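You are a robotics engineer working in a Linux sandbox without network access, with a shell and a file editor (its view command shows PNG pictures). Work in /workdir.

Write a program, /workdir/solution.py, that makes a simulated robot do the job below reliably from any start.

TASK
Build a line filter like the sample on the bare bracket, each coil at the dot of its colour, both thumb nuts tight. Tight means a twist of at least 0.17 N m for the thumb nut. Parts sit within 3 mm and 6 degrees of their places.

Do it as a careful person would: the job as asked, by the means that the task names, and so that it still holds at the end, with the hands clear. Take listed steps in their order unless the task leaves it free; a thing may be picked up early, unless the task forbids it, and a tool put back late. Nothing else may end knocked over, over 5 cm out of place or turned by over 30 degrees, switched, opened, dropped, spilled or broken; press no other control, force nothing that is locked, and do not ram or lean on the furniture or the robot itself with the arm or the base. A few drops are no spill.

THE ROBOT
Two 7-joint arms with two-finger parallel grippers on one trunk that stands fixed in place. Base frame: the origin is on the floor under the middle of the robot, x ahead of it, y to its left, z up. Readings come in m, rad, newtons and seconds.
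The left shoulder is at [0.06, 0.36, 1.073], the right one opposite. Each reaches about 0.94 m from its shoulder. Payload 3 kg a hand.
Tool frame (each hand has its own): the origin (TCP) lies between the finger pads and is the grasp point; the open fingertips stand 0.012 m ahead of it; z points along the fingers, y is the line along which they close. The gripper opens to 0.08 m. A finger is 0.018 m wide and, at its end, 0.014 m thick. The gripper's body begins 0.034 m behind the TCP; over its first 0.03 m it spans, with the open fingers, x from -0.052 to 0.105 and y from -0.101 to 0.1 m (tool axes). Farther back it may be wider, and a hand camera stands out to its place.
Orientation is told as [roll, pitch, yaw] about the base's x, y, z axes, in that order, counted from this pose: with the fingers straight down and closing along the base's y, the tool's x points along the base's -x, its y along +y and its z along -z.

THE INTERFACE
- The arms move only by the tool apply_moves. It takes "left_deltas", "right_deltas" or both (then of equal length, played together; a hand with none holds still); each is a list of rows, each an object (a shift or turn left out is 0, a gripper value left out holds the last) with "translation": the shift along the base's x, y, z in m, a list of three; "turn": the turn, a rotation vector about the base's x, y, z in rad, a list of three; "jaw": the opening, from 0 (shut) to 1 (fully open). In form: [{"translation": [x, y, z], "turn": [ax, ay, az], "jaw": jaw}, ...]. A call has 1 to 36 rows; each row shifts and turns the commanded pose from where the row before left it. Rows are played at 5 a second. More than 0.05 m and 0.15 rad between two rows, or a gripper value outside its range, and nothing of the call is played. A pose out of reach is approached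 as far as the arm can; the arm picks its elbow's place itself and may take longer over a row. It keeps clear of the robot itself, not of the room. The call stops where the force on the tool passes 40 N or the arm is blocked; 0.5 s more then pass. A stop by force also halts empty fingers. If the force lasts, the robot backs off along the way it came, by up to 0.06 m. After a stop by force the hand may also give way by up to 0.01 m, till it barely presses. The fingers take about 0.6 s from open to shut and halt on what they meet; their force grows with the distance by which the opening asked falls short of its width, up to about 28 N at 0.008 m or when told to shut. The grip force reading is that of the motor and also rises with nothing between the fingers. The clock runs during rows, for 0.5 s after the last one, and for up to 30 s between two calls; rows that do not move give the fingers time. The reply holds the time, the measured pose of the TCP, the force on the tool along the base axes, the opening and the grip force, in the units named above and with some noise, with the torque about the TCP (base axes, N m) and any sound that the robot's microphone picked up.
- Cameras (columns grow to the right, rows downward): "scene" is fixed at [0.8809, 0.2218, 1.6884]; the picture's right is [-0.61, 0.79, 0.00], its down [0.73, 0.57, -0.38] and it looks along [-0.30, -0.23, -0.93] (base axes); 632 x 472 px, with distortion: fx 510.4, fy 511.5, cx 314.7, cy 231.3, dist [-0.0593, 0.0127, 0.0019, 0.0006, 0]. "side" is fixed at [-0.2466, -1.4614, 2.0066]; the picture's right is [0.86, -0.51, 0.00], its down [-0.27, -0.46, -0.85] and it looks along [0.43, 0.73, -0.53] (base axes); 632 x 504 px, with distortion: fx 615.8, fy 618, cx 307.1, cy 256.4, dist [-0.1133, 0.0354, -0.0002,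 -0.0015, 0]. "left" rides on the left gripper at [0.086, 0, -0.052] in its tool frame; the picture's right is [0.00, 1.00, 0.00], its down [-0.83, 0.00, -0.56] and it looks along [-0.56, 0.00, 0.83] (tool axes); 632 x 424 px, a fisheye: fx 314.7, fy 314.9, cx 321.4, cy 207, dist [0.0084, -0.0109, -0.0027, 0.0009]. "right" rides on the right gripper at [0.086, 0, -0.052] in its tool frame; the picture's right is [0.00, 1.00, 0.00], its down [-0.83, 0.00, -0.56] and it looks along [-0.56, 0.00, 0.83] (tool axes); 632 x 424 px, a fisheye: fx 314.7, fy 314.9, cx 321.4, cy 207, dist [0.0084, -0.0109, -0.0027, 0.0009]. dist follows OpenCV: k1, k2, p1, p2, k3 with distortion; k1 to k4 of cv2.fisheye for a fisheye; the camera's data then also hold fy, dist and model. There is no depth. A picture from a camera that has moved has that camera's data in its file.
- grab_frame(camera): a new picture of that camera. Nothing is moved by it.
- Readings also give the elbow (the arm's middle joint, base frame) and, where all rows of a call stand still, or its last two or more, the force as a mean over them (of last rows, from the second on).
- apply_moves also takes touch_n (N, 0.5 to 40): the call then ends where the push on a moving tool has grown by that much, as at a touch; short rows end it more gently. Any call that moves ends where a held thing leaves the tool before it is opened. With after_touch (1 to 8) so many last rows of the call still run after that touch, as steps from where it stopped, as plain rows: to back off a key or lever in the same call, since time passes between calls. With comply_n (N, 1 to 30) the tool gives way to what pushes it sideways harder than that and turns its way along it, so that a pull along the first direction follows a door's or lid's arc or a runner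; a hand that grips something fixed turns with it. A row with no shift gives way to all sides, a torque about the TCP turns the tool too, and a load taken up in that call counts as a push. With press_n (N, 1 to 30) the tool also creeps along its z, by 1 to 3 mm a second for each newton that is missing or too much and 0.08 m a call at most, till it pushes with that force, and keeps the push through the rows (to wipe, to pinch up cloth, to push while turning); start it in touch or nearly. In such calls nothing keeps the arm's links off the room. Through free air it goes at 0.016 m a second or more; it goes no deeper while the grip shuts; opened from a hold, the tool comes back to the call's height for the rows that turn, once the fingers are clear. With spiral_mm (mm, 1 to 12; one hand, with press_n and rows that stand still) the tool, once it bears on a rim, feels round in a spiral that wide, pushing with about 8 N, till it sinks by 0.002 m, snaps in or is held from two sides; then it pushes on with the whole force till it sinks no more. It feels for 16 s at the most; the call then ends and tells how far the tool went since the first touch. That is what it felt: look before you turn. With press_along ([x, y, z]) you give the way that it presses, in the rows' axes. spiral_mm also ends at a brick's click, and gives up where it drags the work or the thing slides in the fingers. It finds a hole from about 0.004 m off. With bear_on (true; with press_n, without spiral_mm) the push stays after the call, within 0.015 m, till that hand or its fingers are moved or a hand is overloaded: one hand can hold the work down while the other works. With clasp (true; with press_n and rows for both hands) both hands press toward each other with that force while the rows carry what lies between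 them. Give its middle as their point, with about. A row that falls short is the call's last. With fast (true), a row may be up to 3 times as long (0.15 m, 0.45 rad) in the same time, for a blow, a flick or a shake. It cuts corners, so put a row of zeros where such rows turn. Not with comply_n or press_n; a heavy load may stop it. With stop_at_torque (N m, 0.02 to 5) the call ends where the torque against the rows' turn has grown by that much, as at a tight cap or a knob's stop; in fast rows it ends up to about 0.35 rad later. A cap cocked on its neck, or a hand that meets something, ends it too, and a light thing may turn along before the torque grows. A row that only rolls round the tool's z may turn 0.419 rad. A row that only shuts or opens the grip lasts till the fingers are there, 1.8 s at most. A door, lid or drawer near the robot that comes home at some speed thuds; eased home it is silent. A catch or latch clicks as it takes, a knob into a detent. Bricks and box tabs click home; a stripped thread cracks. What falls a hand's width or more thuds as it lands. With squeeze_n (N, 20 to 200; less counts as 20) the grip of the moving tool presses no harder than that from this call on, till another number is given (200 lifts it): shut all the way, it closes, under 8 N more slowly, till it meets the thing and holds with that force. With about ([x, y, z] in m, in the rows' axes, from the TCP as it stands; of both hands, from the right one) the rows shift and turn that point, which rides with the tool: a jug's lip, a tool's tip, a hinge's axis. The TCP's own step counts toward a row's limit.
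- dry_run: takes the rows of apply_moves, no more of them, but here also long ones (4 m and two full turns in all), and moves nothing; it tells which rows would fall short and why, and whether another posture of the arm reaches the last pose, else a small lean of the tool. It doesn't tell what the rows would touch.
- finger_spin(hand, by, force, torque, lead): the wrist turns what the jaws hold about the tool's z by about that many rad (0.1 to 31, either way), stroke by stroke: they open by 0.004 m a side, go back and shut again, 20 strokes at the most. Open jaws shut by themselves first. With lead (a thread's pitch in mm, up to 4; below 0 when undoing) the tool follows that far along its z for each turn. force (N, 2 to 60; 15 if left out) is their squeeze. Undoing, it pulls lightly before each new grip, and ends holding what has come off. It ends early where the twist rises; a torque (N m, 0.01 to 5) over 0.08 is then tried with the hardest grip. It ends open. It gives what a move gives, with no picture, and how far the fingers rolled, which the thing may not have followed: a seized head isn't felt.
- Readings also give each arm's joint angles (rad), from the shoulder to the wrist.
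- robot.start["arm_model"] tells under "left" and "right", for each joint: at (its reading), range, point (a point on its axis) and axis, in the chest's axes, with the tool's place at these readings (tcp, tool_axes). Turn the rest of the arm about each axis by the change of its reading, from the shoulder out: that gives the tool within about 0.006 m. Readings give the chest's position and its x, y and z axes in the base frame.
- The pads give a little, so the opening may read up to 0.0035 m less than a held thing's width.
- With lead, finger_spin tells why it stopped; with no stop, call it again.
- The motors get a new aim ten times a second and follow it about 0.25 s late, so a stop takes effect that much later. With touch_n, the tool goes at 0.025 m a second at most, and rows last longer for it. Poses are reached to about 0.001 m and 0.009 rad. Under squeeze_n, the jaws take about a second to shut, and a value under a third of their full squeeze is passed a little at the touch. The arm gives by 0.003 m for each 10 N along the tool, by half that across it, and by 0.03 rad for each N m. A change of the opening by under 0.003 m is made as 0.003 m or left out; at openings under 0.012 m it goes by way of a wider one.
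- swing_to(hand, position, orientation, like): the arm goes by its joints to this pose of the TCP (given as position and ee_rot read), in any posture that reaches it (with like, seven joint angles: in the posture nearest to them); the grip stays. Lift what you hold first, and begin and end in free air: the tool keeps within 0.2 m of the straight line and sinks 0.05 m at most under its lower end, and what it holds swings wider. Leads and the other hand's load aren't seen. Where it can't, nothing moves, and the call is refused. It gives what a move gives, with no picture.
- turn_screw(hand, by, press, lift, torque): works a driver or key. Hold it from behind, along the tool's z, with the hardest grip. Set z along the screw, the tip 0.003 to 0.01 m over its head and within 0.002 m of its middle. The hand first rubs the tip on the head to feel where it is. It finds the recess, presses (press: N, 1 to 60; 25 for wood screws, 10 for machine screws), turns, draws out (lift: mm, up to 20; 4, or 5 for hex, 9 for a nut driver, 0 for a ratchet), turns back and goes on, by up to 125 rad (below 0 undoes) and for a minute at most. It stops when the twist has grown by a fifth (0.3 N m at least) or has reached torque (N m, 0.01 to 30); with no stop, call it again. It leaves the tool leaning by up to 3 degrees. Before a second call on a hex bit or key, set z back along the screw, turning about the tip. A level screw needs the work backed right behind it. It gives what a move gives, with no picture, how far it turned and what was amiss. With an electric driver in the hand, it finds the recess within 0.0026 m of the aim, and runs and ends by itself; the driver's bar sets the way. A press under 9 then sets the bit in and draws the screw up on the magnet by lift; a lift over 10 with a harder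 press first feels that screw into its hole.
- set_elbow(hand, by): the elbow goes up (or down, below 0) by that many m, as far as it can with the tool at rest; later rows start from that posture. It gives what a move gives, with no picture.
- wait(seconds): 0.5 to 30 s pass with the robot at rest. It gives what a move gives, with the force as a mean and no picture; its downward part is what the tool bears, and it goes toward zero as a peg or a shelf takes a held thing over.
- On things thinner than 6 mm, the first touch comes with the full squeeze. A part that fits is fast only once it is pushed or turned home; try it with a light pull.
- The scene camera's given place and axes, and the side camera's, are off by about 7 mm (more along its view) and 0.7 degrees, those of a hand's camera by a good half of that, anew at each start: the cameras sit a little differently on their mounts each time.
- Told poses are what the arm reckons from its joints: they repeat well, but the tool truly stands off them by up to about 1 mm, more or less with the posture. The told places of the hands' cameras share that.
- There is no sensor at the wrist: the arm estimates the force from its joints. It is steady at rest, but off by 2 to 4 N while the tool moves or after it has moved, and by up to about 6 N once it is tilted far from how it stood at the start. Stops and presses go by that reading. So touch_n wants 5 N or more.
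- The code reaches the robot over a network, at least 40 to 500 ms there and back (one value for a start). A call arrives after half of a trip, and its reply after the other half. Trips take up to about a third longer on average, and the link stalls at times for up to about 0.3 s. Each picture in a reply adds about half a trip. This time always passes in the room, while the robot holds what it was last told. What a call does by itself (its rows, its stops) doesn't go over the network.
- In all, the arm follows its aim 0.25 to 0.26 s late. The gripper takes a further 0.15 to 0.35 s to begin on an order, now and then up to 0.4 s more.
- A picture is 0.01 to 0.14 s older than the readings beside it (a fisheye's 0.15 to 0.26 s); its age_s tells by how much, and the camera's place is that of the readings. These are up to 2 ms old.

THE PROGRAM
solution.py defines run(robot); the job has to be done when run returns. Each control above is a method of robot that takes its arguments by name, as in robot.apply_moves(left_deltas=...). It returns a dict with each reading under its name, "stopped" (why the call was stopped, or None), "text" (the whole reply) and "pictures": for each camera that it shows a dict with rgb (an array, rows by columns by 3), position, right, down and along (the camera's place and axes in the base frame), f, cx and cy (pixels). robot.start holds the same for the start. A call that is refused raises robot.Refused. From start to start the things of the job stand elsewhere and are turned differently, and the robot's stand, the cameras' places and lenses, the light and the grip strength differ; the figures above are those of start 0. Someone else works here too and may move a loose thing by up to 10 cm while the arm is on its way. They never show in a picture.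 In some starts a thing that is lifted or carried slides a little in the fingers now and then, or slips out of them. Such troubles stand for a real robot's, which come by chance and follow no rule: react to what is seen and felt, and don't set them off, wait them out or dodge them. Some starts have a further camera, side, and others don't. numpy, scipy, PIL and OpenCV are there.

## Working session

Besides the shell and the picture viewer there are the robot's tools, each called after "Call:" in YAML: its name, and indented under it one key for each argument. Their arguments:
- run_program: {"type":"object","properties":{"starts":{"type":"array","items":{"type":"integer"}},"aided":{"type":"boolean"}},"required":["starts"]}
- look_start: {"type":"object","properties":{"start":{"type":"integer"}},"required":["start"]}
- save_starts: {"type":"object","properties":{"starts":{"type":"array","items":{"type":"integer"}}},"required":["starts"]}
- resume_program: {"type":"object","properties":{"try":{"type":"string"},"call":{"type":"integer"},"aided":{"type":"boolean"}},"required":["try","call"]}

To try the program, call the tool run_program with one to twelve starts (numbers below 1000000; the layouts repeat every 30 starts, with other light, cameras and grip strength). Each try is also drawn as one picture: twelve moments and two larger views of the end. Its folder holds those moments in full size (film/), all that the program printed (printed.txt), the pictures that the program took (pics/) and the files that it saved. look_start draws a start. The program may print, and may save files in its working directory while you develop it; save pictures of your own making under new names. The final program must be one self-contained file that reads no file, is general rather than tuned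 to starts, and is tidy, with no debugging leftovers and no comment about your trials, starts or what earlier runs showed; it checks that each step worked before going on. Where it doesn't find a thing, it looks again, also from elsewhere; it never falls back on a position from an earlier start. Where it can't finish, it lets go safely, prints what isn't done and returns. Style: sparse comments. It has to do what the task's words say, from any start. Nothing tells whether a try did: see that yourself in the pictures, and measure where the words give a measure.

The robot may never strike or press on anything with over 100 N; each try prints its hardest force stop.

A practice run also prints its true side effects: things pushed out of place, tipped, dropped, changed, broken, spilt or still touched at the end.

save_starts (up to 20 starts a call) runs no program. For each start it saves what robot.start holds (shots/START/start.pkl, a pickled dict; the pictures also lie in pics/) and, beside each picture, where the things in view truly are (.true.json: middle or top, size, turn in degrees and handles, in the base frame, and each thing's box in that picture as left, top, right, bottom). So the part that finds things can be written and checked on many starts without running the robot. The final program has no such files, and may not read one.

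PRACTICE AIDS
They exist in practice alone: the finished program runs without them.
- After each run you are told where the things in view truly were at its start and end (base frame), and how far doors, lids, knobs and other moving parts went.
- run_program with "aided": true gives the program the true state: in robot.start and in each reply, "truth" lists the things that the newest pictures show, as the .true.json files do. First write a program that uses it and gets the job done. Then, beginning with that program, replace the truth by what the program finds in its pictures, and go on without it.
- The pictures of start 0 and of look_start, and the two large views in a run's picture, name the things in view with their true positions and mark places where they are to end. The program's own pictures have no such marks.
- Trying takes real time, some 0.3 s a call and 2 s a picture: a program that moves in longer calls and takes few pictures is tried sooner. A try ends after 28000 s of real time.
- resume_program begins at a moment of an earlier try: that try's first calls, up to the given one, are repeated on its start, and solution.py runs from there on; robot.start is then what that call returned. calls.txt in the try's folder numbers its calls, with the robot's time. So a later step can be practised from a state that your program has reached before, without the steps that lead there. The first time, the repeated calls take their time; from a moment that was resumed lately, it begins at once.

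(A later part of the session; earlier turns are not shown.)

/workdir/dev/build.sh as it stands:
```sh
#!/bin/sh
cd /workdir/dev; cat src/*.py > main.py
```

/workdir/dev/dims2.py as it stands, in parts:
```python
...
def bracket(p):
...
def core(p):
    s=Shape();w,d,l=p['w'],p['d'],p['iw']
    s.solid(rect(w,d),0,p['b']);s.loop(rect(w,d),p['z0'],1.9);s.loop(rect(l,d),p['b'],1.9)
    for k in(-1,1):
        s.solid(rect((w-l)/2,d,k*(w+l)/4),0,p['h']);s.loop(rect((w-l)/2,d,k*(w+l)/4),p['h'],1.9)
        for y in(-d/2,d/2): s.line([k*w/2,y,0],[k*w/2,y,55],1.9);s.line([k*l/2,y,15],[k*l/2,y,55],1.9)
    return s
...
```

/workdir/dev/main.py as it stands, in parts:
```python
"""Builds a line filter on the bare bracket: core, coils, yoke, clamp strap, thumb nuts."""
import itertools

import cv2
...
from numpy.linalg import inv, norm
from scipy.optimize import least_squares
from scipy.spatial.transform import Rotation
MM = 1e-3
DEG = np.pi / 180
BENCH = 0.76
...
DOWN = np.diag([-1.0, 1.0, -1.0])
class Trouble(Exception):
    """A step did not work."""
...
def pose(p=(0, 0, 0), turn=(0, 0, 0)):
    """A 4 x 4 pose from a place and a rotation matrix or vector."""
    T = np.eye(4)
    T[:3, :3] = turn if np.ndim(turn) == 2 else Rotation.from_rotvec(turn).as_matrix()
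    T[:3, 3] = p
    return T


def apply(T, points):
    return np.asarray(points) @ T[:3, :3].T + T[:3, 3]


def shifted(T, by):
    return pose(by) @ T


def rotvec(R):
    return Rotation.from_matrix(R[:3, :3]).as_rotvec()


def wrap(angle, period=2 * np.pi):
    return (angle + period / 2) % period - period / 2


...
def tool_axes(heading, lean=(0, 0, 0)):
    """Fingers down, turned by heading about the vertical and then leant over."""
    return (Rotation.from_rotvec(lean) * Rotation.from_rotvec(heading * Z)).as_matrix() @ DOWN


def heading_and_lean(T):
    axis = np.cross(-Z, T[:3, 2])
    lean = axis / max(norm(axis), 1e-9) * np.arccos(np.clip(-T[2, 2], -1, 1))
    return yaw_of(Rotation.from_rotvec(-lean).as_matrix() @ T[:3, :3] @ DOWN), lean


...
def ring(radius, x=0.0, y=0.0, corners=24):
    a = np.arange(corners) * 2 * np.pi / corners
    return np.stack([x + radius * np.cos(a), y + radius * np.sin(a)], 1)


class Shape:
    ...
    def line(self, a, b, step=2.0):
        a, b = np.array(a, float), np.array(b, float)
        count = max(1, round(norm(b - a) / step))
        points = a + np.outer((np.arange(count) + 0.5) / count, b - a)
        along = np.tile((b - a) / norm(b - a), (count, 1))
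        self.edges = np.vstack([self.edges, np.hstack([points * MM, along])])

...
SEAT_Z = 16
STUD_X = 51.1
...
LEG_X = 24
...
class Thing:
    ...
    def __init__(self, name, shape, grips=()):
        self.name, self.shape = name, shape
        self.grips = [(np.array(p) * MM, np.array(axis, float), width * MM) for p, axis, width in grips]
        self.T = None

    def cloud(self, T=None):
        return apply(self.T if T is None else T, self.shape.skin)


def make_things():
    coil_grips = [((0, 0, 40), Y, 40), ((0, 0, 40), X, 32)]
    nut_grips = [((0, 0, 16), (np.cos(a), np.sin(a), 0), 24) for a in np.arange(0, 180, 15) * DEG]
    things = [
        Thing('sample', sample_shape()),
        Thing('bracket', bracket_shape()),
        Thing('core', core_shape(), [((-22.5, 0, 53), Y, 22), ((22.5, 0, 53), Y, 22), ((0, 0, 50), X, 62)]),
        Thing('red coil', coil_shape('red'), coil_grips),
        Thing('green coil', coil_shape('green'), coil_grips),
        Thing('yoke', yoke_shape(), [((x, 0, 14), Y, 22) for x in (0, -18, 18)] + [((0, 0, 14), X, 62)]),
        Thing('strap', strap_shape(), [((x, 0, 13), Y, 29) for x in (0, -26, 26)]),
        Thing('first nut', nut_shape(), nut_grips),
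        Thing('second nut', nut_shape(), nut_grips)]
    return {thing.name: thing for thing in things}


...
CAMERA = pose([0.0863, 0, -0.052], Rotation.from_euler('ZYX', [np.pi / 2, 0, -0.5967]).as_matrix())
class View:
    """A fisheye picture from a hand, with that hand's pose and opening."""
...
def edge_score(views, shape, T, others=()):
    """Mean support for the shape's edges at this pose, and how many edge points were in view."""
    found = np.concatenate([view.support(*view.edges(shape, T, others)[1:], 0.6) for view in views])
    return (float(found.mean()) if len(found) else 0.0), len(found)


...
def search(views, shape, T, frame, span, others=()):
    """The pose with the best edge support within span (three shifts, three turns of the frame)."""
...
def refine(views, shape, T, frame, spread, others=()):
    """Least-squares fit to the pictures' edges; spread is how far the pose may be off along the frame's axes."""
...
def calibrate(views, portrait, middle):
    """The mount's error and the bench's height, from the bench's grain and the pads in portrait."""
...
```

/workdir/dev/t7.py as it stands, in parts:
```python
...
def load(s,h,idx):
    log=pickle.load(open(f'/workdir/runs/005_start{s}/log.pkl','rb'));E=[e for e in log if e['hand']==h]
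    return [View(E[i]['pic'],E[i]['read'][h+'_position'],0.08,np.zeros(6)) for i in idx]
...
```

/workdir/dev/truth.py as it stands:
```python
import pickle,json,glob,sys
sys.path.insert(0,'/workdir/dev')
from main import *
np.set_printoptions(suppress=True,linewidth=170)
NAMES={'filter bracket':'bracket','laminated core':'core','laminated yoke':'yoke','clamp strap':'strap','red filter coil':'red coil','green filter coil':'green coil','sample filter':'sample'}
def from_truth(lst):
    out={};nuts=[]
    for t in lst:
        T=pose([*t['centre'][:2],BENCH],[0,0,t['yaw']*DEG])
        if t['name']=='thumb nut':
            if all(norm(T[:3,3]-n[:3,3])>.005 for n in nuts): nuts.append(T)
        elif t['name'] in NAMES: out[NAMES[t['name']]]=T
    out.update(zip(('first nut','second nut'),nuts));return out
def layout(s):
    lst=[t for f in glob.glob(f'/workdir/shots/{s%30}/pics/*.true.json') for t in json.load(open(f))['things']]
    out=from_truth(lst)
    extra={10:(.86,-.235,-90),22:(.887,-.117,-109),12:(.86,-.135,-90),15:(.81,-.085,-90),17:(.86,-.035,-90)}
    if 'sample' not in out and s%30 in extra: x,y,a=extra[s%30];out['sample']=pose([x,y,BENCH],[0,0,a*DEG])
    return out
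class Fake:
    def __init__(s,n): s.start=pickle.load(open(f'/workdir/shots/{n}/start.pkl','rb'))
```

```bash
cd /workdir/dev; cat > src/40_hand.py <<'E'
# ---------------------------------------------------------------- the hands

OPEN = 0.08
ARM_LENGTH = 0.719


def box_skin(*spans):
    """Points on the faces of a box given by its three spans in mm."""
    grid = np.stack(np.meshgrid(*[np.linspace(a, b, int((b - a) / 6) + 2) for a, b in spans]), -1).reshape(-1, 3)
    return grid[((grid == grid.min(0)) | (grid == grid.max(0))).any(1)] * MM


PAD = box_skin((-9, 9), (0, 14), (-7, 12))
SHANK = np.vstack([box_skin((-10.5, 10.5), (6, 21), (-16, -7)), box_skin((-10.5, 10.5), (6, 27), (-36, -16))])
HOUSING = np.vstack([box_skin((-24, 24), (-102, 102), (-70, -34)), box_skin((-53, 32), (-19, 19), (-85, -45)),
                     box_skin((24, 80), (-9, 9), (-90, -62)), box_skin((72, 107), (-18, 18), (-85, -49)),
                     box_skin((-55, 55), (-55, 55), (-135, -105))])
FOREARM = np.array([(x, y, -70 * np.sqrt(1 - (y / 110) ** 2 - (min(x, 0) / 110) ** 2))
                    for x in range(-48, 200, 8) for y in range(-96, 97, 8)]) * MM


def pads(gap):
    return np.vstack([(PAD + gap / 2 * Y) * [1, k, 1] for k in (-1, 1)])


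class Hand:
    def __init__(self, robot, side):
        self.robot, self.side = robot, side
        self.sign = 1 if side == 'left' else -1
        self.shoulder = np.add(robot.start['chest position'], robot.start['arm_model'][side]['point'][0])
        self.rest = pose([0.42, 0.5 * self.sign, 1.0], DOWN)
        self.mount, self.bench = np.zeros(6), BENCH
        self.aim = None
        self.load = self.held = None
        self.read(robot.start)

    def read(self, reply):
        turn = Rotation.from_euler('xyz', reply[self.side + '_ee_rot']).as_matrix() @ DOWN
        self.T = pose(reply[self.side + '_position'], turn)
        self.gap = reply[self.side + '_finger_gap']
        self.force = np.array(reply[self.side + '_ft_force'])
        if self.aim is None or reply['stopped'] or not self.is_at(self.aim, 2.5 * MM, 0.02):
            self.aim = self.T
        return reply

    def is_at(self, T, near=3 * MM, angle=0.03):
        return norm(self.T[:3, 3] - T[:3, 3]) < near and norm(rotvec(self.T @ inv(T))) < angle

    def wrist_middle(self, T):
        """The heading at which the last joint stands in the middle of its range."""
        reach = T[:3, 3] - 0.207 * T[:3, 2] - self.shoulder
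        return np.arctan2(reach[1], reach[0]) - self.sign * np.pi / 4

    def wrist(self, T):
        """Where the forearm ends."""
        point = T[:3, 3] - 0.207 * T[:3, 2]
        inward = np.cross(T[:3, 2], np.cross(self.shoulder - point, T[:3, 2]))
        return point + 0.088 * inward / norm(inward)

    def spare(self, T):
        """How much arm length (m) and wrist turn (rad) is left over at this pose."""
        return (ARM_LENGTH - norm(self.wrist(T) - self.shoulder),
                2.86 - abs(wrap(heading_and_lean(T)[0] - self.wrist_middle(T))))

    def reaches(self, T):
        length, turn = self.spare(T)
        return length > 4 * MM and turn > 0.25

    def hull(self, T, gap):
        """Points on the gripper and the forearm, all but the pads lowered by a margin."""
        shanks = [(SHANK + gap / 2 * Y) * [1, k, 1] for k in (-1, 1)]
        wrist = self.wrist(T)
        along = (self.shoulder - wrist) / norm(self.shoulder - wrist)
        forearm = wrist + FOREARM @ [along, np.cross(Z, along), Z]
        rest = np.vstack([apply(T, np.vstack([*shanks, HOUSING])), forearm])
        return np.vstack([apply(T, pads(gap)), rest - 2.5 * MM * Z])

    def between(self, start, end, stride=0.04):
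        """Poses from start to end that turn the wrist the way its range allows."""
        (h0, lean0), (h1, lean1) = heading_and_lean(start), heading_and_lean(end)
        if abs(wrap(h1 - h0)) < 0.2:
            h1 = h0 + wrap(h1 - h0)
        else:
            h0, h1 = (m + wrap(h - m) for h, m in ((h0, self.wrist_middle(start)), (h1, self.wrist_middle(end))))
        way = end[:3, 3] - start[:3, 3]
        count = int(max(norm(way) / stride, (abs(h1 - h0) + norm(lean1 - lean0)) / 0.14)) + 1
        return [pose(start[:3, 3] + t * way, tool_axes(h0 + t * (h1 - h0), lean0 + t * (lean1 - lean0)))
                for t in np.arange(1, count + 1) / count]

    def play(self, rows, **options):
        """Plays the rows; returns why they were stopped, or None."""
        for first in range(0, len(rows), 36):
            reply = self.robot.apply_moves(**{self.side + '_deltas': rows[first:first + 36]}, **options)
            if reply['stopped']:
                break
        self.read(reply)
        if self.load and self.gap < 6 * MM:
            raise Trouble(f'the {self.load.name} slipped out of the fingers')
        return reply['stopped']

    def move(self, *stations, stride=0.04, jaw=None, **options):
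        poses = [T for a, b in zip([self.aim, *stations], stations) for T in self.between(a, b, stride)]
        rows = [{'translation': (b - a)[:3, 3].tolist(), 'turn': rotvec(b @ inv(a)).tolist()}
                for a, b in zip([self.aim, *poses], poses)]
        if jaw is not None:
            rows[0]['jaw'] = min(jaw / OPEN, 1.0)
        self.aim = poses[-1]
        return self.play(rows, **options)

    def go(self, *stations, **options):
        if self.move(*stations, **options) or not self.is_at(stations[-1], 5 * MM, 0.05):
            raise Trouble(f'the {self.side} hand did not get through')

    def set_jaw(self, gap):
        self.play([{'jaw': min(gap / OPEN, 1.0)}])

    def settle(self, T, points, near):
        """Nudges the hand until points that ride with it (tool frame) lie level within near of where T has them."""
        for attempt in range(6):
            errors = apply(T, points) - apply(self.T, points)
            if norm(errors[:, :2], axis=1).max() < near * (1 + attempt / 5):
                break
            turn = rotvec(T @ inv(self.T))
            turn *= 0.7 * (abs(turn) > [0.007, 0.007, 0.003])
            shift = 0.7 * errors.mean(0) - np.cross(turn, self.T[:3, :3] @ np.mean(points, 0))
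            aim = pose(self.aim[:3, 3] + shift, Rotation.from_rotvec(turn).as_matrix() @ self.aim[:3, :3])
            self.move(shifted(aim, 2 * MM * Z), aim)

    def look(self):
        self.read(self.robot.wait(seconds=0.5))
        picture = self.robot.grab_frame(camera=self.side)['pictures'][self.side]
        return View(picture, self.T[:3, 3], self.gap, self.mount)


def camera_on(target, distance, heading, pitch):
    """The tool pose that has the target in the middle of the picture."""
    camera = pose(turn=tool_axes(heading, pitch * np.array([-np.sin(heading), np.cos(heading), 0]))) @ CAMERA
    return pose(np.array(target) - distance * camera[:3, 2], camera[:3, :3]) @ inv(CAMERA)


E
cat > src/50_plan.py <<'E'
# ---------------------------------------------------------------- choosing a grip

class Room:
    """How high things stand on the bench, with their outlines widened by a tight, a fair and a wide margin."""
    CORNER, CELL, CELLS = np.array([0.4, -0.6]), 1.5 * MM, np.array([480, 880])

    def __init__(self, clouds):
        points = np.vstack([np.zeros((0, 3)), *clouds])
        heights = np.full(self.CELLS, BENCH, np.float32)
        np.maximum.at(heights, self.cell(points), points[:, 2])
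        self.heights = np.dstack([cv2.dilate(heights, cv2.getStructuringElement(cv2.MORPH_ELLIPSE, (n, n)))
                                  for n in (5, 11, 19)])

    def cell(self, points):
        return tuple(np.rint((points[:, :2] - self.CORNER) / self.CELL).astype(int).clip(0, self.CELLS - 1).T)

    def headroom(self, points):
        """How far the points could sink, for each of the three margins."""
        return (points[:, 2:] - self.heights[self.cell(points)]).min(0)

    def cost(self, hand, T, gap):
        """How cramped or stretched the hand is at T; infinite where it does not fit."""
        if not (hand.reaches(T) and hand.reaches(shifted(T, 0.04 * Z))):
            return np.inf
        tight, fair, wide = self.headroom(hand.hull(T, gap)) < 0.9 * MM
        length, turn = hand.spare(T)
        return np.inf if tight else fair + 0.4 * wide + max(0, 1 - length / 0.03) + max(0, 1 - turn / 0.8)


class Grip:
    """A hand's hold on a thing: the tool's pose in the thing's frame."""

    def __init__(self, hand, tool, width, cost):
        self.hand, self.tool, self.width, self.cost = hand, tool, width, cost
        self.opening = min(width + 12 * MM, OPEN)
        self.release = min(width + 7 * MM, OPEN)


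def pick_grips(thing, T, hands, room, leans=range(-45, 46, 5)):
    """The grips that can take the thing from pose T, best first."""
    grips, itself = [], Room([thing.cloud(T)])
    for (point, axis, width), side, lean in itertools.product(thing.grips, (1, -1), leans):
        closing = side * T[:3, :3] @ axis
        if abs(closing[2]) > 0.2:
            continue
        tool = pose(apply(T, point), tool_axes(np.arctan2(-closing[0], closing[1]), lean * DEG * closing))
        tool[2, 3] += max(0, BENCH + 1.5 * MM - apply(tool, pads(width))[:, 2].min())
        for hand in hands:
            grip = Grip(hand, inv(T) @ tool, width, abs(lean) / 10 + norm(point[:2]) / 0.03)
            grip.cost += room.cost(hand, tool, grip.opening)
            if np.isfinite(grip.cost) and itself.headroom(hand.hull(tool, grip.opening))[0] > 0:
                grips.append(grip)
    return sorted(grips, key=lambda grip: grip.cost)


def best_transfer(grips, goals, room):
    """The cost, grip and goal of the best way to set a thing down at one of the goals."""
    best = (np.inf, None, None)
    for grip in grips:
        if grip.cost >= best[0]:
            break
        for goal in goals:
            cost = grip.cost + room.cost(grip.hand, goal @ grip.tool, grip.release)
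            if cost < best[0]:
                best = (cost, grip, goal)
    return best


E
cat > src/60_job.py <<'E'
# ---------------------------------------------------------------- the job

SURVEY = [(0, 0.3, 0.32, 0.72), (0, -0.3, 0.36, 0.72), (-1.4, 0.55, 0.3, 0.7), (1.4, 0.55, 0.3, 0.7)]
PECKS = np.array([(0, 0), (0, 0), *ring(0.45, corners=4), (0, 0), *ring(0.8, corners=8), *ring(1.3, corners=10)]) * MM


class Job:
    def __init__(self, robot):
        self.robot = robot
        self.hands = [Hand(robot, 'left'), Hand(robot, 'right')]
        self.things = make_things()
        self.bracket, self.core = self.things['bracket'], self.things['core']
        self.built = []
        self.red_side = -1
        self.spots = []

    def others(self, *but):
        return [(t.shape, t.T) for t in self.things.values() if t.T is not None and t not in but]

    def room(self, *but):
        return Room([apply(T, shape.skin) for shape, T in self.others(*but)])

    # ------------------------------------------------------------ moving about

    def clear_height(self, hand, T, gap, room):
        """The lowest height at which the hand and its load pass safely at T."""
        points = hand.hull(T, gap)
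        if hand.load:
            points = np.vstack([points, hand.load.cloud(T @ hand.held)])
        loose = [t.cloud()[:, 2].max() for t in self.things.values() if t.grips and t.T is not None and t not in self.built]
        floor = max([BENCH + 0.03, *loose])
        return T[2, 3] + 0.012 - min(room.headroom(points)[2], points[:, 2].min() - floor)

    def travel(self, hand, T, jaw=None):
        """Takes the hand to T, low over the bench but over everything on it."""
        for other in self.hands:
            if other is not hand and T is not hand.rest and not other.is_at(other.rest, 0.02, 0.2):
                self.travel(other, other.rest)
        stride = 0.025 if hand.load else 0.04
        room, way = self.room(), [hand.aim, *hand.between(hand.aim, T, stride)]
        gap = max(hand.gap, jaw or 0)
        need = maximum_filter1d([self.clear_height(hand, P, gap, room) for P in way], 3)
        need = np.maximum(need, [P[2, 3] for P in way])
        need = np.minimum(np.maximum.accumulate(need), np.maximum.accumulate(need[::-1])[::-1])
        way = [shifted(P, (z - P[2, 3]) * Z) for P, z in zip(way, need)]
        hand.go(way[0], *way, way[-1], T, stride=1.1 * stride, jaw=jaw)

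    # ------------------------------------------------------------ looking

    def survey(self):
        views = []
        for hand, y in zip(self.hands, (0.29, -0.08)):
            own = []
            for heading, pitch, distance, x in SURVEY:
                hand.go(camera_on([x, y, BENCH], distance, heading, pitch), jaw=OPEN)
                own.append(hand.look())
            portrait = copy.copy(own[0])
            portrait.rgb, portrait.fields = np.median([v.rgb for v in own], 0).astype(np.uint8), {}
            hand.mount, hand.bench, good = calibrate(own, portrait, (0.7, y))
            hand.go(hand.rest)
            views += own
        return views

    def refit(self, view, thing, span, turn, hand):
        """Corrects the pose of a thing that stands level; tells whether the picture bears it out."""
        others = self.others(thing) + ([(hand.load.shape, view.tool @ hand.held)] if hand.load else [])
        level = pose(thing.T[:3, 3])
        T = search([view], thing.shape, thing.T, level, [span, span, 0, 0, 0, turn * (not thing.round)], others)
        T = refine([view], thing.shape, T, pose(T[:3, 3]), [2 * MM, 2 * MM, 1 * MM, 1e-4, 1e-4, 0.03], others)
        score, count = edge_score([view], thing.shape, T, others)
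        if score < 0.4 or count < 25:
            return False
        change = T @ inv(thing.T)
        for moved in [thing, *self.built] if thing is self.bracket else [thing]:
            moved.T = change @ moved.T
        return True

    def refit_load(self, view, hand):
        """Measures how the load sits in the fingers, where it may have slid."""
        shape, T, others = hand.load.shape, view.tool @ hand.held, self.others()
        guesses = [T, search([view], shape, shifted(T, -5 * MM * Z), view.tool, [MM, 0, 6 * MM, 0, 0, 0], others),
                   search([view], shape, shifted(T, -4 * MM * Z), view.tool, [4 * MM, 0, 7 * MM, 0, 0.25, 0], others)]
        fits = [refine([view], shape, guess, view.tool, [MM, 0.5 * MM, MM, 0.01, 0.02, 0.01], others) for guess in guesses]
        scores = [edge_score([view], shape, fit, others)[0] - doubt for fit, doubt in zip(fits, (0, 0.04, 0.08))]
        if max(scores) < 0.4:
            raise Trouble(f'cannot tell how the {hand.load.name} sits in the fingers')
        hand.held = inv(view.tool) @ fits[np.argmax(scores)]

    def look_at_bracket(self, hand, T):
        """Measures the bracket, and the load, from beside the tool pose T."""
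        room = self.room()
        poses = [shifted(T, (T[:3, :3] @ offset) * [1, 1, 0]) for offset in
                 np.array([(-30, 40, 0), (-30, -40, 0), (0, 45, 0), (0, -45, 0), (-30, 0, 0), (0, 0, 0)]) * MM]
        height = self.clear_height(hand, T, hand.gap, room)
        poses = [shifted(P, (max(height, self.clear_height(hand, P, hand.gap, room)) - P[2, 3]) * Z) for P in poses]
        for P in [P for P in poses if hand.reaches(P)][:2]:
            self.travel(hand, P)
            view = hand.look()
            if hand.load:
                self.refit_load(view, hand)
            if self.refit(view, self.bracket, 5 * MM, 0.05, hand):
                return view
        raise Trouble('the bracket is not where it was')

    # ------------------------------------------------------------ picking and placing

    def place_of(self, thing):
        """The thing's place in the bracket's frame, and how far above it the part meets what guides it."""
        x, z, entry = {'core': (0, SEAT_Z, 4.6), 'yoke': (0, 72, 0), 'strap': (0, 80, 13.4),
                       'red coil': (self.red_side * LEG_X, 30, 42), 'green coil': (-self.red_side * LEG_X, 30, 42),
                       'first nut': (-STUD_X, 89, 10.4), 'second nut': (STUD_X, 89, 10.4)}[thing.name]
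        return pose(np.array([x, 0, z]) * MM), entry * MM

    def goals(self, thing):
        base = self.core.T @ pose(-SEAT_Z * MM * Z) if 'coil' in thing.name else self.bracket.T
        turns = np.arange(0, 360, 30 if thing.round else 180) * DEG
        return [base @ self.place_of(thing)[0] @ pose(turn=a * Z) for a in turns]

    def pick(self, thing, grip):
        hand = grip.hand
        self.travel(hand, shifted(thing.T @ grip.tool, 0.05 * Z), grip.opening)
        if not self.refit(hand.look(), thing, 5 * MM, 0.08, hand):
            raise Trouble(f'the {thing.name} is not where it was')
        T = thing.T @ grip.tool
        hand.go(shifted(T, 0.05 * Z), shifted(T, 0.018 * Z), stride=0.015)
        hand.move(T, stride=4 * MM, touch_n=8)
        if not hand.is_at(T):
            raise Trouble(f'something is in the way at the {thing.name}')
        hand.set_jaw(0)
        if not -3.5 * MM < hand.gap - grip.width < 1.5 * MM:
            raise Trouble(f'no good hold on the {thing.name}')
        hand.load, hand.held = thing, inv(grip.tool)
        hand.held[:3, 3] += (inv(hand.T) @ T)[:3, 3] * [1, 0, 1]
        thing.T = None
        hand.go(shifted(T, 0.015 * Z), stride=5 * MM)

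    def feel_in(self, hand, seat, entry, depth):
        """Taps about the expected spot until the load sinks past its entry."""
        span = hand.load.shape.skin[:, 0].max() * 0.8
        points = apply(hand.held, [-span * X, span * X])
        hand.go(shifted(seat, (hand.aim[2, 3] - seat[2, 3]) * Z), shifted(seat, (entry + 3 * MM) * Z), stride=0.015)
        for offset in PECKS:
            above = shifted(seat, [*offset, entry + 2.5 * MM])
            hand.move(above)
            hand.settle(above, points, 0.25 * MM)
            hand.move(shifted(hand.aim, -(depth + 4 * MM) * Z), stride=1.5 * MM, touch_n=6)
            if hand.T[2, 3] < seat[2, 3] + entry - depth + 0.5 * MM:
                return
        raise Trouble(f'the {hand.load.name} does not go on')

    def lower(self, hand, seat):
        """Lowers the load until it rests, at the height of seat."""
        for _ in range(5):
            hand.move(shifted(hand.aim, (seat[2, 3] - hand.aim[2, 3] - 2 * MM) * Z), stride=2 * MM, touch_n=10)
            if hand.T[2, 3] < seat[2, 3] + 1.5 * MM:
                return
        raise Trouble(f'the {hand.load.name} does not go down')

    def let_go(self, hand, gap):
        thing = hand.load
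        thing.T, hand.load = hand.T @ hand.held, None
        hand.set_jaw(gap)

    def mount(self, thing):
        room = self.room(thing)
        _, grip, goal = best_transfer(pick_grips(thing, thing.T, self.hands, room, *[[0]] * thing.round), self.goals(thing), room)
        if not grip:
            raise Trouble('no grip')
        hand, entry = grip.hand, self.place_of(thing)[1]
        self.pick(thing, grip)
        view = self.look_at_bracket(hand, goal @ grip.tool)
        if 'coil' in thing.name and not self.refit(view, self.core, 2 * MM, 0.03, hand):
            raise Trouble('the core is not in its seat')
        goal = min(self.goals(thing), key=lambda T: norm(rotvec(T @ inv(goal))))
        seat = goal @ inv(hand.held)
        self.feel_in(hand, seat, entry, min(2.5 * MM, entry - 2 * MM))
        if thing.round:
            return self.screw_on(hand, grip, goal)
        self.lower(hand, seat)
        self.let_go(hand, grip.release)
        thing.T = goal
        self.built.append(thing)
        hand.go(shifted(hand.aim, 0.03 * Z), stride=0.01)
        view = self.look_at_bracket(hand, hand.aim)
        if not self.refit(view, thing, 3 * MM, 0.05, hand):
            raise Trouble(f'the {thing.name} is not in its place')
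E
python3 - <<'E'
p='src/10_geometry.py';s=open(p).read()
s=s.replace("import itertools\n","import copy\nimport itertools\n").replace("from scipy.optimize","from scipy.ndimage import maximum_filter1d\nfrom scipy.optimize")
open(p,'w').write(s)
p='src/25_things.py';s=open(p).read()
s=s.replace("        self.T = None\n","        self.round = 'nut' in name\n        self.T = None\n")
open(p,'w').write(s)
E
sh build.sh
cat > wrap.py <<'E'
"""dev wrapper: logs and traces"""
import sys,pickle,copy,os,traceback,functools; sys.path.insert(0,'/workdir/dev')
from truth import *
import main
LOG=[];STATE={}
def fmt(T,F=None):
    if F is not None: T=inv(F)@T
    return f"{(T[:3,3]*1e3).round(2)}{(rotvec(T)/DEG).round(1)}"
class Spy:
    def __init__(s,r): s.r=r;s.start=r.start;s.n=0;s.t=0;s.last=None
    def __getattr__(s,k):
        f=getattr(s.r,k)
        def g(**a):
            d=f(**a);s.n+=1;s.t=d.get('time_s',s.t);s.last=d
            if d.get('stopped') and 'as much as was asked' not in d['stopped']: note('STOP',k,d['stopped'][:120])
            return d
        return g
TR=open('trace.txt','w') if 'runs' in os.getcwd() or not os.getcwd().startswith('/workdir/dev') else sys.stdout
def note(*a):
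    r=STATE.get('robot');print(f'[{r.n} {r.t:.0f}s]' if r else '',*a,file=TR,flush=True)
def around(cls,name):
    def deco(fn):
        old=getattr(cls,name);setattr(cls,name,lambda *a,**k: fn(old,*a,**k))
    return deco
@around(Hand,'look')
def _(old,h):
    v=old(h);c=copy.copy(v);c.fields={};j=STATE['job']
    LOG.append(dict(tag=sys._getframe(2).f_code.co_name+' '+(h.load.name if h.load else ''),hand=h.side,view=c,n=STATE['robot'].n,truth=STATE['robot'].last.get('truth'),W={n:None if t.T is None else t.T.copy() for n,t in j.things.items()},load=h.load and h.load.name,held=None if h.held is None else h.held.copy()))
    v.idx=len(LOG)-1;return v
@around(Job,'refit')
def _(old,j,v,th,span,turn,h):
    T=th.T.copy();ok=old(j,v,th,span,turn,h);oth=j.others(th)+([(h.load.shape,v.tool@h.held)] if h.load else [])
    note(f'  #{v.idx} refit',th.name,ok,fmt(th.T,T),np.round(edge_score([v],th.shape,th.T,oth),2),'inB '+fmt(th.T,j.bracket.T) if th in j.built else '');return ok
@around(Job,'refit_load')
def _(old,j,v,h):
    T=h.held.copy();old(j,v,h);note(f'  #{v.idx} load',((h.held-T)[:3,3]*1e3).round(2),(rotvec(h.held@inv(T))/DEG).round(1),np.round(edge_score([v],h.load.shape,v.tool@h.held,j.others()),2))
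@around(Job,'pick')
def _(old,j,th,g):
    note('PICK',th.name,g.hand.side,'cost',round(g.cost,1),'at',(g.tool[:3,3]*1e3).round(),'w',g.width,'lean',round(np.degrees(np.arccos(-(th.T@g.tool)[2,2].clip(-1,1)))));old(j,th,g);note('  gap',g.hand.gap)
@around(Hand,'move')
def _(old,h,*st,**k):
    s=old(h,*st,**k);f=sys._getframe(2)
    if 'touch_n' in k and 'seat' in f.f_locals and h.load: 
        S=f.f_locals['seat']@h.held;note('   ',f.f_code.co_name,'stop' if s else 'free',(((h.T@h.held)-S)[:3,3]*1e3).round(2),(rotvec(h.T@h.held@inv(S))/DEG).round(1),h.force)
    return s
def save(j): pickle.dump(dict(log=LOG,W={n:t.T for n,t in j.things.items()},mounts={h.side:(h.mount,h.bench) for h in j.hands}),open('log.pkl','wb'))
def begin(robot):
    r=Spy(robot);STATE['robot']=r;j=Job(r);STATE['job']=j;return j
def checkpoint(j,name):
    r=STATE['robot'];rs=[(o,o.robot) for o in (j,*j.hands)]
    for o,_ in rs:o.robot=None
    pickle.dump(j,open(f'job_{name}.pkl','wb'))
    for o,x in rs:o.robot=x
    note('CHECKPOINT',name,'call',r.n)
def restore(robot,path):
    r=Spy(robot);STATE['robot']=r;j=pickle.load(open(path,'rb'));STATE['job']=j
    for o in (j,*j.hands):o.robot=r
    return j
E
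cat > ../solution.py <<'E'
import sys; sys.path.insert(0,'/workdir/dev')
from wrap import *
def run(robot):
    j=begin(robot)
    try:
        V=j.survey();L=from_truth(robot.start['truth']+[t for e in LOG for t in e['truth']][::-1])
        for n in L: j.things[n].T=L[n]
        for n in('core','red coil','green coil','yoke','strap'):
            j.mount(j.things[n]);checkpoint(j,n)
    except Trouble as e: note('TROUBLE',e);print(e)
    finally: save(j)
E
python3 - <<'E'
import sys;sys.path.insert(0,'/workdir/dev')
from truth import *
import time
for s in range(30):
    r=Fake(s);j=Job(r);L=layout(s);t=time.time();line=[]
    for n in L:j.things[n].T=L[n]
    for n in('core','red coil','green coil','yoke','strap','first nut','second nut'):
        th=j.things[n];room=j.room(th);G=pick_grips(th,th.T,j.hands,room)
        c,g,goal=best_transfer([g for g in G if not th.round or g.tool[2,2]<-.999],j.goals(th),room)
        line.append(f'{g.hand.side[0].upper()}{round(np.degrees(np.arccos(-g.tool[2,2].clip(-1,1)))):02d}:{c:.1f}' if g else (f'stage{G[0].hand.side[0]}{G[0].cost:.0f}' if G else 'NOPICK '))
        th.T=j.goals(th)[0]
    print(s,*line,round(time.time()-t,1))
E
```

```text
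0 L00:0.8 R00:0.4 L00:0.4 L00:0.0 L00:4.4 L00:0.4 L00:0.8 3.4
1 L00:0.8 L00:1.0 L00:0.4 R05:0.9 L00:1.4 L00:0.4 L00:0.4 2.6
2 L00:0.8 L00:0.4 L00:0.4 L00:0.4 L00:2.3 L00:0.4 L00:0.4 2.8
3 L00:0.8 L00:0.4 L00:0.9 L00:0.0 L00:1.4 L00:0.4 L00:0.4 2.6
4 L00:0.8 L00:0.4 L00:0.4 L05:1.3 L00:1.4 R00:0.4 L00:1.1 2.7
5 L00:0.8 L00:0.4 L00:0.4 L20:4.0 L00:1.8 L00:0.4 R00:0.4 2.7
6 L00:0.8 L00:0.8 L00:0.4 L15:2.2 NOPICK  L00:0.4 R00:0.4 2.5
7 L00:0.8 R00:0.4 L00:0.4 R00:0.0 L05:5.0 R00:0.5 L00:0.4 2.8
8 L00:0.8 L00:0.4 L05:1.5 L10:2.2 NOPICK  L00:0.4 L00:0.5 2.3
9 L00:0.8 stager0 L00:0.8 stager0 L00:1.4 R00:0.4 L00:0.4 2.9
10 L00:1.0 R10:2.2 L05:1.8 R00:1.1 L00:2.0 stager0 NOPICK  1.7
11 L00:0.8 L00:0.4 stagel0 L15:3.5 L00:1.4 L00:2.6 L00:0.4 2.1
12 L00:0.8 L00:0.4 L00:0.4 stagel3 NOPICK  stager0 R00:0.7 2.3
13 NOPICK  L00:0.4 L00:0.4 R20:3.4 L30:7.4 L00:0.4 stager0 2.4
14 L00:1.1 L15:3.3 L00:0.4 L00:0.4 L00:1.4 L00:0.4 L00:0.4 3.3
15 L00:0.8 L00:0.4 L00:0.4 L00:0.0 L05:3.2 L00:0.4 L00:0.4 2.6
16 stager3 L00:1.8 L00:0.4 R00:0.0 L00:3.4 L00:0.4 stager0 2.5
17 L00:0.8 L00:0.4 stagel0 L00:0.2 NOPICK  L00:0.4 L00:0.4 1.8
18 L00:1.1 R00:0.4 L00:0.4 R00:0.4 L00:1.8 R00:0.4 L00:0.4 2.8
19 L00:0.8 L00:0.4 stagel0 R15:2.5 L05:2.5 L00:1.2 R00:0.4 2.7
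20 L00:0.8 R00:0.4 L00:0.7 R00:0.1 NOPICK  L00:0.4 R00:0.4 2.4
21 R00:1.4 L00:0.4 L00:0.4 stager2 L00:1.4 R00:0.4 R00:0.8 2.1
22 L00:0.8 R00:0.8 L00:0.8 R00:0.7 NOPICK  R00:0.4 stager0 1.8
23 L00:0.8 L00:0.4 L00:0.4 stager0 L35:8.6 L00:0.4 R00:1.4 2.3
24 L00:0.8 R00:0.4 L05:1.7 L05:1.2 L00:1.4 R00:0.4 R00:0.4 1.9
25 L00:0.8 L00:0.6 L00:0.4 L00:0.6 NOPICK  R00:0.6 stager0 2.3
26 L00:0.8 L00:0.4 L00:0.4 L00:0.6 R20:4.7 L00:0.4 stagel2 2.3
27 L00:0.8 L00:0.4 L00:0.4 NOPICK  L00:1.4 R00:0.4 stager0 2.3
28 L00:0.8 R25:5.3 L00:0.4 L00:0.4 L25:5.2 L00:0.4 L00:0.4 3.9
29 R00:0.8 R00:0.4 L00:0.4 R00:0.0 L00:1.4 R00:0.4 R00:0.4 3.3
```

Call:
run_program:
  starts: [2,4,15]
  aided: true

```text
start 2: the program ran to its end; ended at 179 s after 107 calls; force stops 0; side effects: none; picture: runs/009_start2/film.png
truly, at the start (base frame, m): filter bracket middle [0.623, 0.17, 0.81], turned -178.0 degrees; laminated core middle [0.652, 0.306, 0.788], turned -150.0 degrees; laminated yoke middle [0.671, -0.02, 0.767], turned -64.0 degrees; clamp strap middle [0.749, 0.127, 0.764], turned -92.0 degrees; red filter coil middle [0.648, 0.065, 0.78], turned -43.0 degrees; green filter coil middle [0.721, 0.408, 0.78], turned 156.0 degrees; thumb nut middle [0.573, -0.087, 0.766], turned -99.0 degrees; thumb nut middle [0.585, 0.041, 0.766], turned -92.0 degrees; sample filter middle [0.76, -0.085, 0.827], turned -90.0 degrees
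truly, at the end (base frame, m): filter bracket middle [0.623, 0.17, 0.81], turned -178.0 degrees; laminated core middle [0.624, 0.17, 0.804], turned -178.0 degrees; laminated yoke middle [0.643, -0.031, 0.778], turned -87.0 degrees; clamp strap middle [0.749, 0.127, 0.764], turned -92.0 degrees; red filter coil middle [0.648, 0.171, 0.81], turned -178.0 degrees; green filter coil middle [0.6, 0.169, 0.81], turned -177.0 degrees; thumb nut middle [0.573, -0.087, 0.766], turned -99.0 degrees; thumb nut middle [0.599, 0.014, 0.766], turned 141.0 degrees; sample filter middle [0.76, -0.085, 0.827], turned -90.0 degrees; choke core middle [0.865, 0.158, 0.778], turned -70.0 degrees; copper coil middle [0.865, 0.171, 0.778], turned -70.0 degrees; copper coil middle [0.873, 0.148, 0.778], turned -70.0 degrees; copper coil middle [0.852, 0.24, 0.778], turned -125.0 degrees; choke core middle [0.856, 0.253, 0.778], turned -125.0 degrees; steel yoke middle [0.894, 0.169, 0.778], turned -70.0 degrees; copper coil middle [0.866, 0.261, 0.778], turned -125.0 degrees
the yoke slipped out of the fingers

start 4: the program ran to its end; ended at 189 s after 96 calls; force stops 0; side effects: none; picture: runs/009_start4/film.png
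truly, at the start (base frame, m): filter bracket middle [0.676, 0.139, 0.81], turned 20.0 degrees; laminated core middle [0.804, 0.094, 0.788], turned 109.0 degrees; laminated yoke middle [0.78, -0.005, 0.767], turned -71.0 degrees; clamp strap middle [0.775, 0.284, 0.764], turned 11.0 degrees; red filter coil middle [0.657, 0.001, 0.78], turned 37.0 degrees; green filter coil middle [0.663, 0.247, 0.78], turned -105.0 degrees; thumb nut middle [0.626, -0.088, 0.766], turned 162.0 degrees; thumb nut middle [0.647, -0.17, 0.766], turned 159.0 degrees; sample filter middle [0.771, -0.152, 0.827], turned -97.0 degrees; flat screwdriver middle [0.983, -0.12, 0.772], turned 5.0 degrees; mobile phone middle [0.962, -0.306, 0.765], turned -71.0 degrees; hard disk middle [0.95, -0.005, 0.773], turned -84.0 degrees; choke core middle [0.906, 0.203, 0.778], turned -125.0 degrees; copper coil middle [0.902, 0.19, 0.778], turned -125.0 degrees; copper coil middle [0.916, 0.211, 0.778], turned -125.0 degrees; choke core middle [0.915, 0.108, 0.778], turned -70.0 degrees
truly, at the end (base frame, m): filter bracket middle [0.676, 0.139, 0.81], turned 20.0 degrees; laminated core middle [0.677, 0.138, 0.804], turned 20.0 degrees; laminated yoke middle [0.852, -0.03, 0.767], turned -75.0 degrees; clamp strap middle [0.775, 0.284, 0.764], turned 11.0 degrees; red filter coil middle [0.654, 0.13, 0.81], turned 20.0 degrees; green filter coil middle [0.699, 0.147, 0.81], turned 20.0 degrees; thumb nut middle [0.626, -0.088, 0.766], turned 162.0 degrees; thumb nut middle [0.647, -0.17, 0.766], turned 159.0 degrees; sample filter middle [0.771, -0.152, 0.827], turned -97.0 degrees; hard disk middle [0.95, -0.005, 0.773], turned -84.0 degrees; choke core middle [0.915, 0.108, 0.778],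 turned -70.0 degrees; copper coil middle [0.923, 0.098, 0.778], turned -70.0 degrees; copper coil middle [0.915, 0.121, 0.778], turned -70.0 degrees; steel yoke middle [0.944, 0.119, 0.778], turned -70.0 degrees; flat screwdriver middle [0.983, -0.12, 0.772], turned 5.0 degrees; copper coil middle [0.902, 0.19, 0.778], turned -125.0 degrees
the yoke is not where it was

start 15: the program ran to its end; ended at 84 s after 45 calls; force stops 0; side effects: wj core is still touched; picture: runs/009_start15/film.png
truly, at the start (base frame, m): filter bracket middle [0.676, 0.213, 0.81], turned -77.0 degrees; laminated core middle [0.813, 0.32, 0.788], turned -105.0 degrees; laminated yoke middle [0.721, 0.038, 0.767], turned -83.0 degrees; clamp strap middle [0.768, 0.152, 0.764], turned -90.0 degrees; red filter coil middle [0.626, 0.05, 0.78], turned -65.0 degrees; green filter coil middle [0.683, 0.341, 0.78], turned 111.0 degrees; thumb nut middle [0.639, -0.039, 0.766], turned 25.0 degrees; thumb nut middle [0.715, -0.036, 0.766], turned -139.0 degrees
truly, at the end (base frame, m): filter bracket middle [0.675, 0.212, 0.81], turned -77.0 degrees; laminated core middle [0.676, 0.212, 0.804], turned -77.0 degrees; laminated yoke middle [0.721, 0.038, 0.767], turned -83.0 degrees; clamp strap middle [0.768, 0.152, 0.764], turned -90.0 degrees; red filter coil middle [0.626, 0.05, 0.78], turned -65.0 degrees; green filter coil middle [0.683, 0.341, 0.78], turned 111.0 degrees; thumb nut middle [0.639, -0.039, 0.766], turned 25.0 degrees; thumb nut middle [0.715, -0.036, 0.766], turned -139.0 degrees; copper coil middle [0.902, 0.29, 0.778], turned -125.0 degrees; choke core middle [0.906, 0.303, 0.778], turned -125.0 degrees; choke core middle [0.915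, 0.208, 0.778], turned -70.0 degrees; copper coil middle [0.915, 0.221, 0.778], turned -70.0 degrees; copper coil middle [0.923, 0.198, 0.778], turned -70.0 degrees; copper coil middle [0.916, 0.311, 0.778], turned -125.0 degrees; steel yoke middle [0.931, 0.285, 0.778], turned -125.0 degrees; steel yoke middle [0.944, 0.219, 0.778], turned -70.0 degrees
the core does not go down
```

```bash
cd /workdir/runs; for d in $(ls -d 009_*); do echo == $d; cat $d/trace.txt | cut -c1-170; done
```

```text
== 009_start15
[26 53s] PICK core left cost 0.8 at [-23.   0.  53.] w 0.022 lean 0
[29 59s]   #8 refit core True [ 0.15 -0.47  0.52][-0.  -0.   0.4] [  0.76 177.  ] 
[33 66s]   gap 0.0218
[36 71s]   #9 load [ 0.46 -0.01  0.35] [-0.1  0.8  0.1] [ 0.7 88. ]
[36 71s]   #9 refit bracket True [ 1.02 -2.02 -1.58][-0.  -0.   0.1] [  0.68 431.  ] 
[40 78s]     feel_in free [0.47 0.26 1.82] [0.1 0.2 0.1] [0.  0.5 2.3]
[41 80s]     lower free [0.74 0.28 1.78] [0.2 0.2 0.2] [-1.7  0.7  8.5]
[42 81s]     lower free [0.96 0.15 1.61] [0.4 0.2 0.2] [-2.4  1.4 15.3]
[43 82s]     lower free [1.05 0.08 1.58] [0.2 0.1 0.1] [-4.7  1.1 23.4]
[44 83s]     lower free [ 1.15 -0.02  1.62] [0.1 0.1 0. ] [-7.6  2.  29.1]
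[45 84s]     lower free [ 1.55 -0.11  1.72] [-0.1 -0.1 -0.1] [-11.1   2.9  37.2]
[45 84s] TROUBLE the core does not go down
== 009_start2
[26 47s] PICK core left cost 0.8 at [-22.  -0.  53.] w 0.022 lean 0
[29 54s]   #8 refit core True [0.28 0.32 0.45][ 0.  -0.   0.2] [  0.78 175.  ] 
[33 60s]   gap 0.0219
[36 66s]   #9 load [ 0.35  0.34 -0.11] [-0.2  0.3 -0.2] [ 0.61 87.  ]
[36 66s]   #9 refit bracket True [ 0.09 -0.28  0.26][-0. -0. -0.] [  0.65 372.  ] 
[45 76s]     feel_in free [-0.08 -0.03  1.01] [ 0.1  0.  -0. ] [-0.3 -1.  -2.4]
[46 78s]     lower free [ 0.22 -0.03  0.51] [ 0.2  0.  -0. ] [-2.  -0.4  4.5]
[51 84s]   #10 refit bracket True [ 0.06  0.07 -0.09][-0. -0. -0.] [  0.69 319.  ] 
[51 84s]   #10 refit core True [ 0.05 -0.29  0.01][-0.  -0.   0.3] [  0.66 249.  ] inB [ 0.05 -0.29 16.01][-0.  -0.   0.3]
[51 84s] CHECKPOINT core call 51
[51 84s] PICK red coil left cost 0.0 at [-0.  0. 40.] w 0.04 lean 0
[54 91s]   #11 refit red coil True [ 0.   -0.71  0.47][-0.   0.  -0.7] [  0.86 141.  ] 
[58 97s]   gap 0.0397
[61 103s]   #12 load [ 0.37  0.07 -0.26] [0.  0.2 0.1] [  0.89 116.  ]
[61 103s]   #12 refit bracket True [-0.15 -0.44 -0.31][ 0.  -0.   0.1] [  0.67 368.  ] 
[61 103s]   #12 refit core True [-0.5   0.34  0.44][-0.  -0.  -0.3] [  0.64 282.  ] inB [-0.46  0.05 16.45][-0. -0. -0.]
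[70 114s]     feel_in free [ 0.65 -0.15 38.12] [ 0.  -0.2  0.1] [-0.8  0.4 -1.5]
[71 119s]     lower free [ 0.41 -0.65  0.32] [ 0.  -0.1  0.1] [-1.3  1.   4.7]
[76 125s]   #13 refit bracket True [ 0.31  0.29 -0.22][-0.  -0.   0.1] [  0.75 283.  ] 
[76 125s]   #13 refit red coil True [-0.84  0.28  0.45][ 0. -0. -0.] [  0.83 104.  ] inB [-25.3    0.33  30.9 ][-0.  -0.  -0.1]
[76 125s] CHECKPOINT red coil call 76
[76 125s] PICK green coil left cost 0.0 at [ 0. -0. 40.] w 0.04 lean 0
[79 133s]   #14 refit green coil True [0.33 0.02 0.77][-0.  -0.  -0.1] [  0.8 141. ] 
[83 139s]   gap 0.0396
[86 144s]   #15 load [ 0.53 -0.05 -0.13] [ 0.1  0.4 -0.1] [  0.79 117.  ]
[86 144s]   #15 refit bracket True [-0.35  1.01  0.51][-0.   0.  -0.1] [  0.68 339.  ] 
[86 144s]   #15 refit core True [ 0.2  -1.18  0.2 ][-0. -0.  1.] [  0.49 179.  ] inB [-0.26 -1.14 16.65][-0.  -0.   0.9]
[93 153s]     feel_in free [-0.21  0.22 38.2 ] [0.  0.2 0.1] [ 0.2 -0.1 -1.5]
[94 158s]     lower free [ 0.07 -0.35 -0.21] [-0.1  0.1  0.1] [0.4 0.  4.4]
[99 163s]   #16 refit bracket True [-0.11 -0.05  0.14][ 0.   0.  -0.2] [  0.69 286.  ] 
[99 163s]   #16 refit green coil True [ 0.47  0.25 -0.04][0.  0.  0.3] [ 0.85 97.  ] inB [24.2  -0.49 30.61][-0.  -0.   1.3]
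[99 163s] CHECKPOINT green coil call 99
[99 163s] PICK yoke left cost 0.4 at [ 0. -0. 14.] w 0.022 lean 0
[102 169s]   #17 refit yoke True [ 0.24 -0.49  0.46][ 0.  -0.  -0.2] [  0.73 110.  ] 
[106 175s]   gap 0.0216
[107 179s] STOP apply_moves stopped in row 19 (left hand): the held thing left the tool; the commanded pose is now the measured one
[107 179s] TROUBLE the yoke slipped out of the fingers
== 009_start4
[26 53s] PICK core left cost 0.8 at [23.  0. 53.] w 0.022 lean 0
[29 60s]   #8 refit core True [ 0.25 -0.21  0.31][ 0.   0.  -0.1] [  0.69 177.  ] 
[33 67s]   gap 0.0218
[36 73s]   #9 load [ 2.09 -0.25  1.13] [ 0.2  2.4 -0.1] [ 0.61 87.  ]
[36 73s]   #9 refit bracket True [-0.18 -1.01  0.18][-0.   0.   0.5] [  0.7 341. ] 
[44 85s]     feel_in free [0.19 0.15 0.72] [-0.1  0.  -0.3] [ 0.8  0.5 -0.3]
[45 86s]     lower free [0.14 0.2  0.59] [-0.2  0.2 -0.3] [1.1 0.5 0.8]
[50 93s]   #10 refit bracket True [ 0.17  0.23 -0.17][-0.  0. -0.] [  0.76 333.  ] 
[50 93s]   #10 refit core True [-0.31 -0.02 -0.35][-0.  0. -0.] [  0.61 215.  ] inB [-0.31 -0.02 15.65][-0.  0. -0.]
[50 93s] CHECKPOINT core call 50
[50 93s] PICK red coil left cost 0.0 at [ 0.  0. 40.] w 0.04 lean 0
[53 102s]   #11 refit red coil True [-0.73  0.02  0.29][-0.   0.   0.3] [  0.76 140.  ] 
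[57 110s]   gap 0.0398
[60 116s]   #12 load [-0.01 -0.19  0.01] [0.1 0.1 0.1] [  0.79 117.  ]
[60 116s]   #12 refit bracket True [-0.16 -0.37 -0.04][-0.   0.  -0.1] [  0.73 344.  ] 
[60 116s]   #12 refit core True [ 0.34 -0.02  0.4 ][-0.   0.   0.1] [  0.5 281. ] inB [ 0.02 -0.03 16.05][-0.   0.   0.1]
[63 122s]     feel_in free [ 0.32 -0.13 38.17] [-0.1 -0.2 -0.1] [ 0.6  0.6 -0.5]
[64 127s]     lower free [0.49 0.04 0.17] [ 0.1 -0.1 -0.1] [-1.1  1.1  4.2]
[69 135s]   #13 refit bracket True [0.38 0.12 0.01][-0.  0. -0.] [  0.76 273.  ] 
[69 135s]   #13 refit red coil True [-1.15 -0.08  0.66][-0.  -0.  -0.2] [  0.78 108.  ] inB [-25.13  -0.14  30.71][-0.   0.  -0.1]
[69 135s] CHECKPOINT red coil call 69
[69 135s] PICK green coil left cost 0.0 at [ 0.  0. 40.] w 0.04 lean 0
[72 142s]   #14 refit green coil True [ 0.84 -0.39  0.26][0.  0.  0.4] [  0.79 141.  ] 
[76 150s]   gap 0.0394
[79 156s]   #15 load [ 0.12 -0.01  0.15] [-0.1 -0.  -0. ] [  0.75 115.  ]
[79 156s]   #15 refit bracket True [-0.26 -0.2  -0.34][-0.   0.   0.2] [  0.67 217.  ] 
[79 156s]   #15 refit core True [ 0.02  0.22 -0.22][-0.  -0.  -1.3] [  0.52 173.  ] inB [ 0.04  0.18 15.83][-0.   0.  -1.2]
[87 169s]     feel_in free [ 0.01  0.08 37.94] [-0.2 -0.2 -0.3] [ 0.3 -0.8 -0.8]
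[88 174s]     lower free [0.41 0.13 0.64] [-0.2 -0.1 -0.3] [-1.4 -0.2  6.2]
[93 181s]   #16 refit bracket True [0.17 0.12 0.13][-0.   0.  -0.1] [  0.66 133.  ] 
[93 181s]   #16 refit green coil True [0.42 0.16 0.21][-0.   0.   1.8] [  0.74 107.  ] inB [24.45 -0.18 30.05][-0.   0.   0.6]
[93 181s] CHECKPOINT green coil call 93
[93 181s] PICK yoke left cost 1.3 at [-0. -0. 14.] w 0.022 lean 5
[96 188s]   #17 refit yoke False [-0. -0.  0.][0. 0. 0.] [  0. 109.] 
[96 188s] TROUBLE the yoke is not where it was
```

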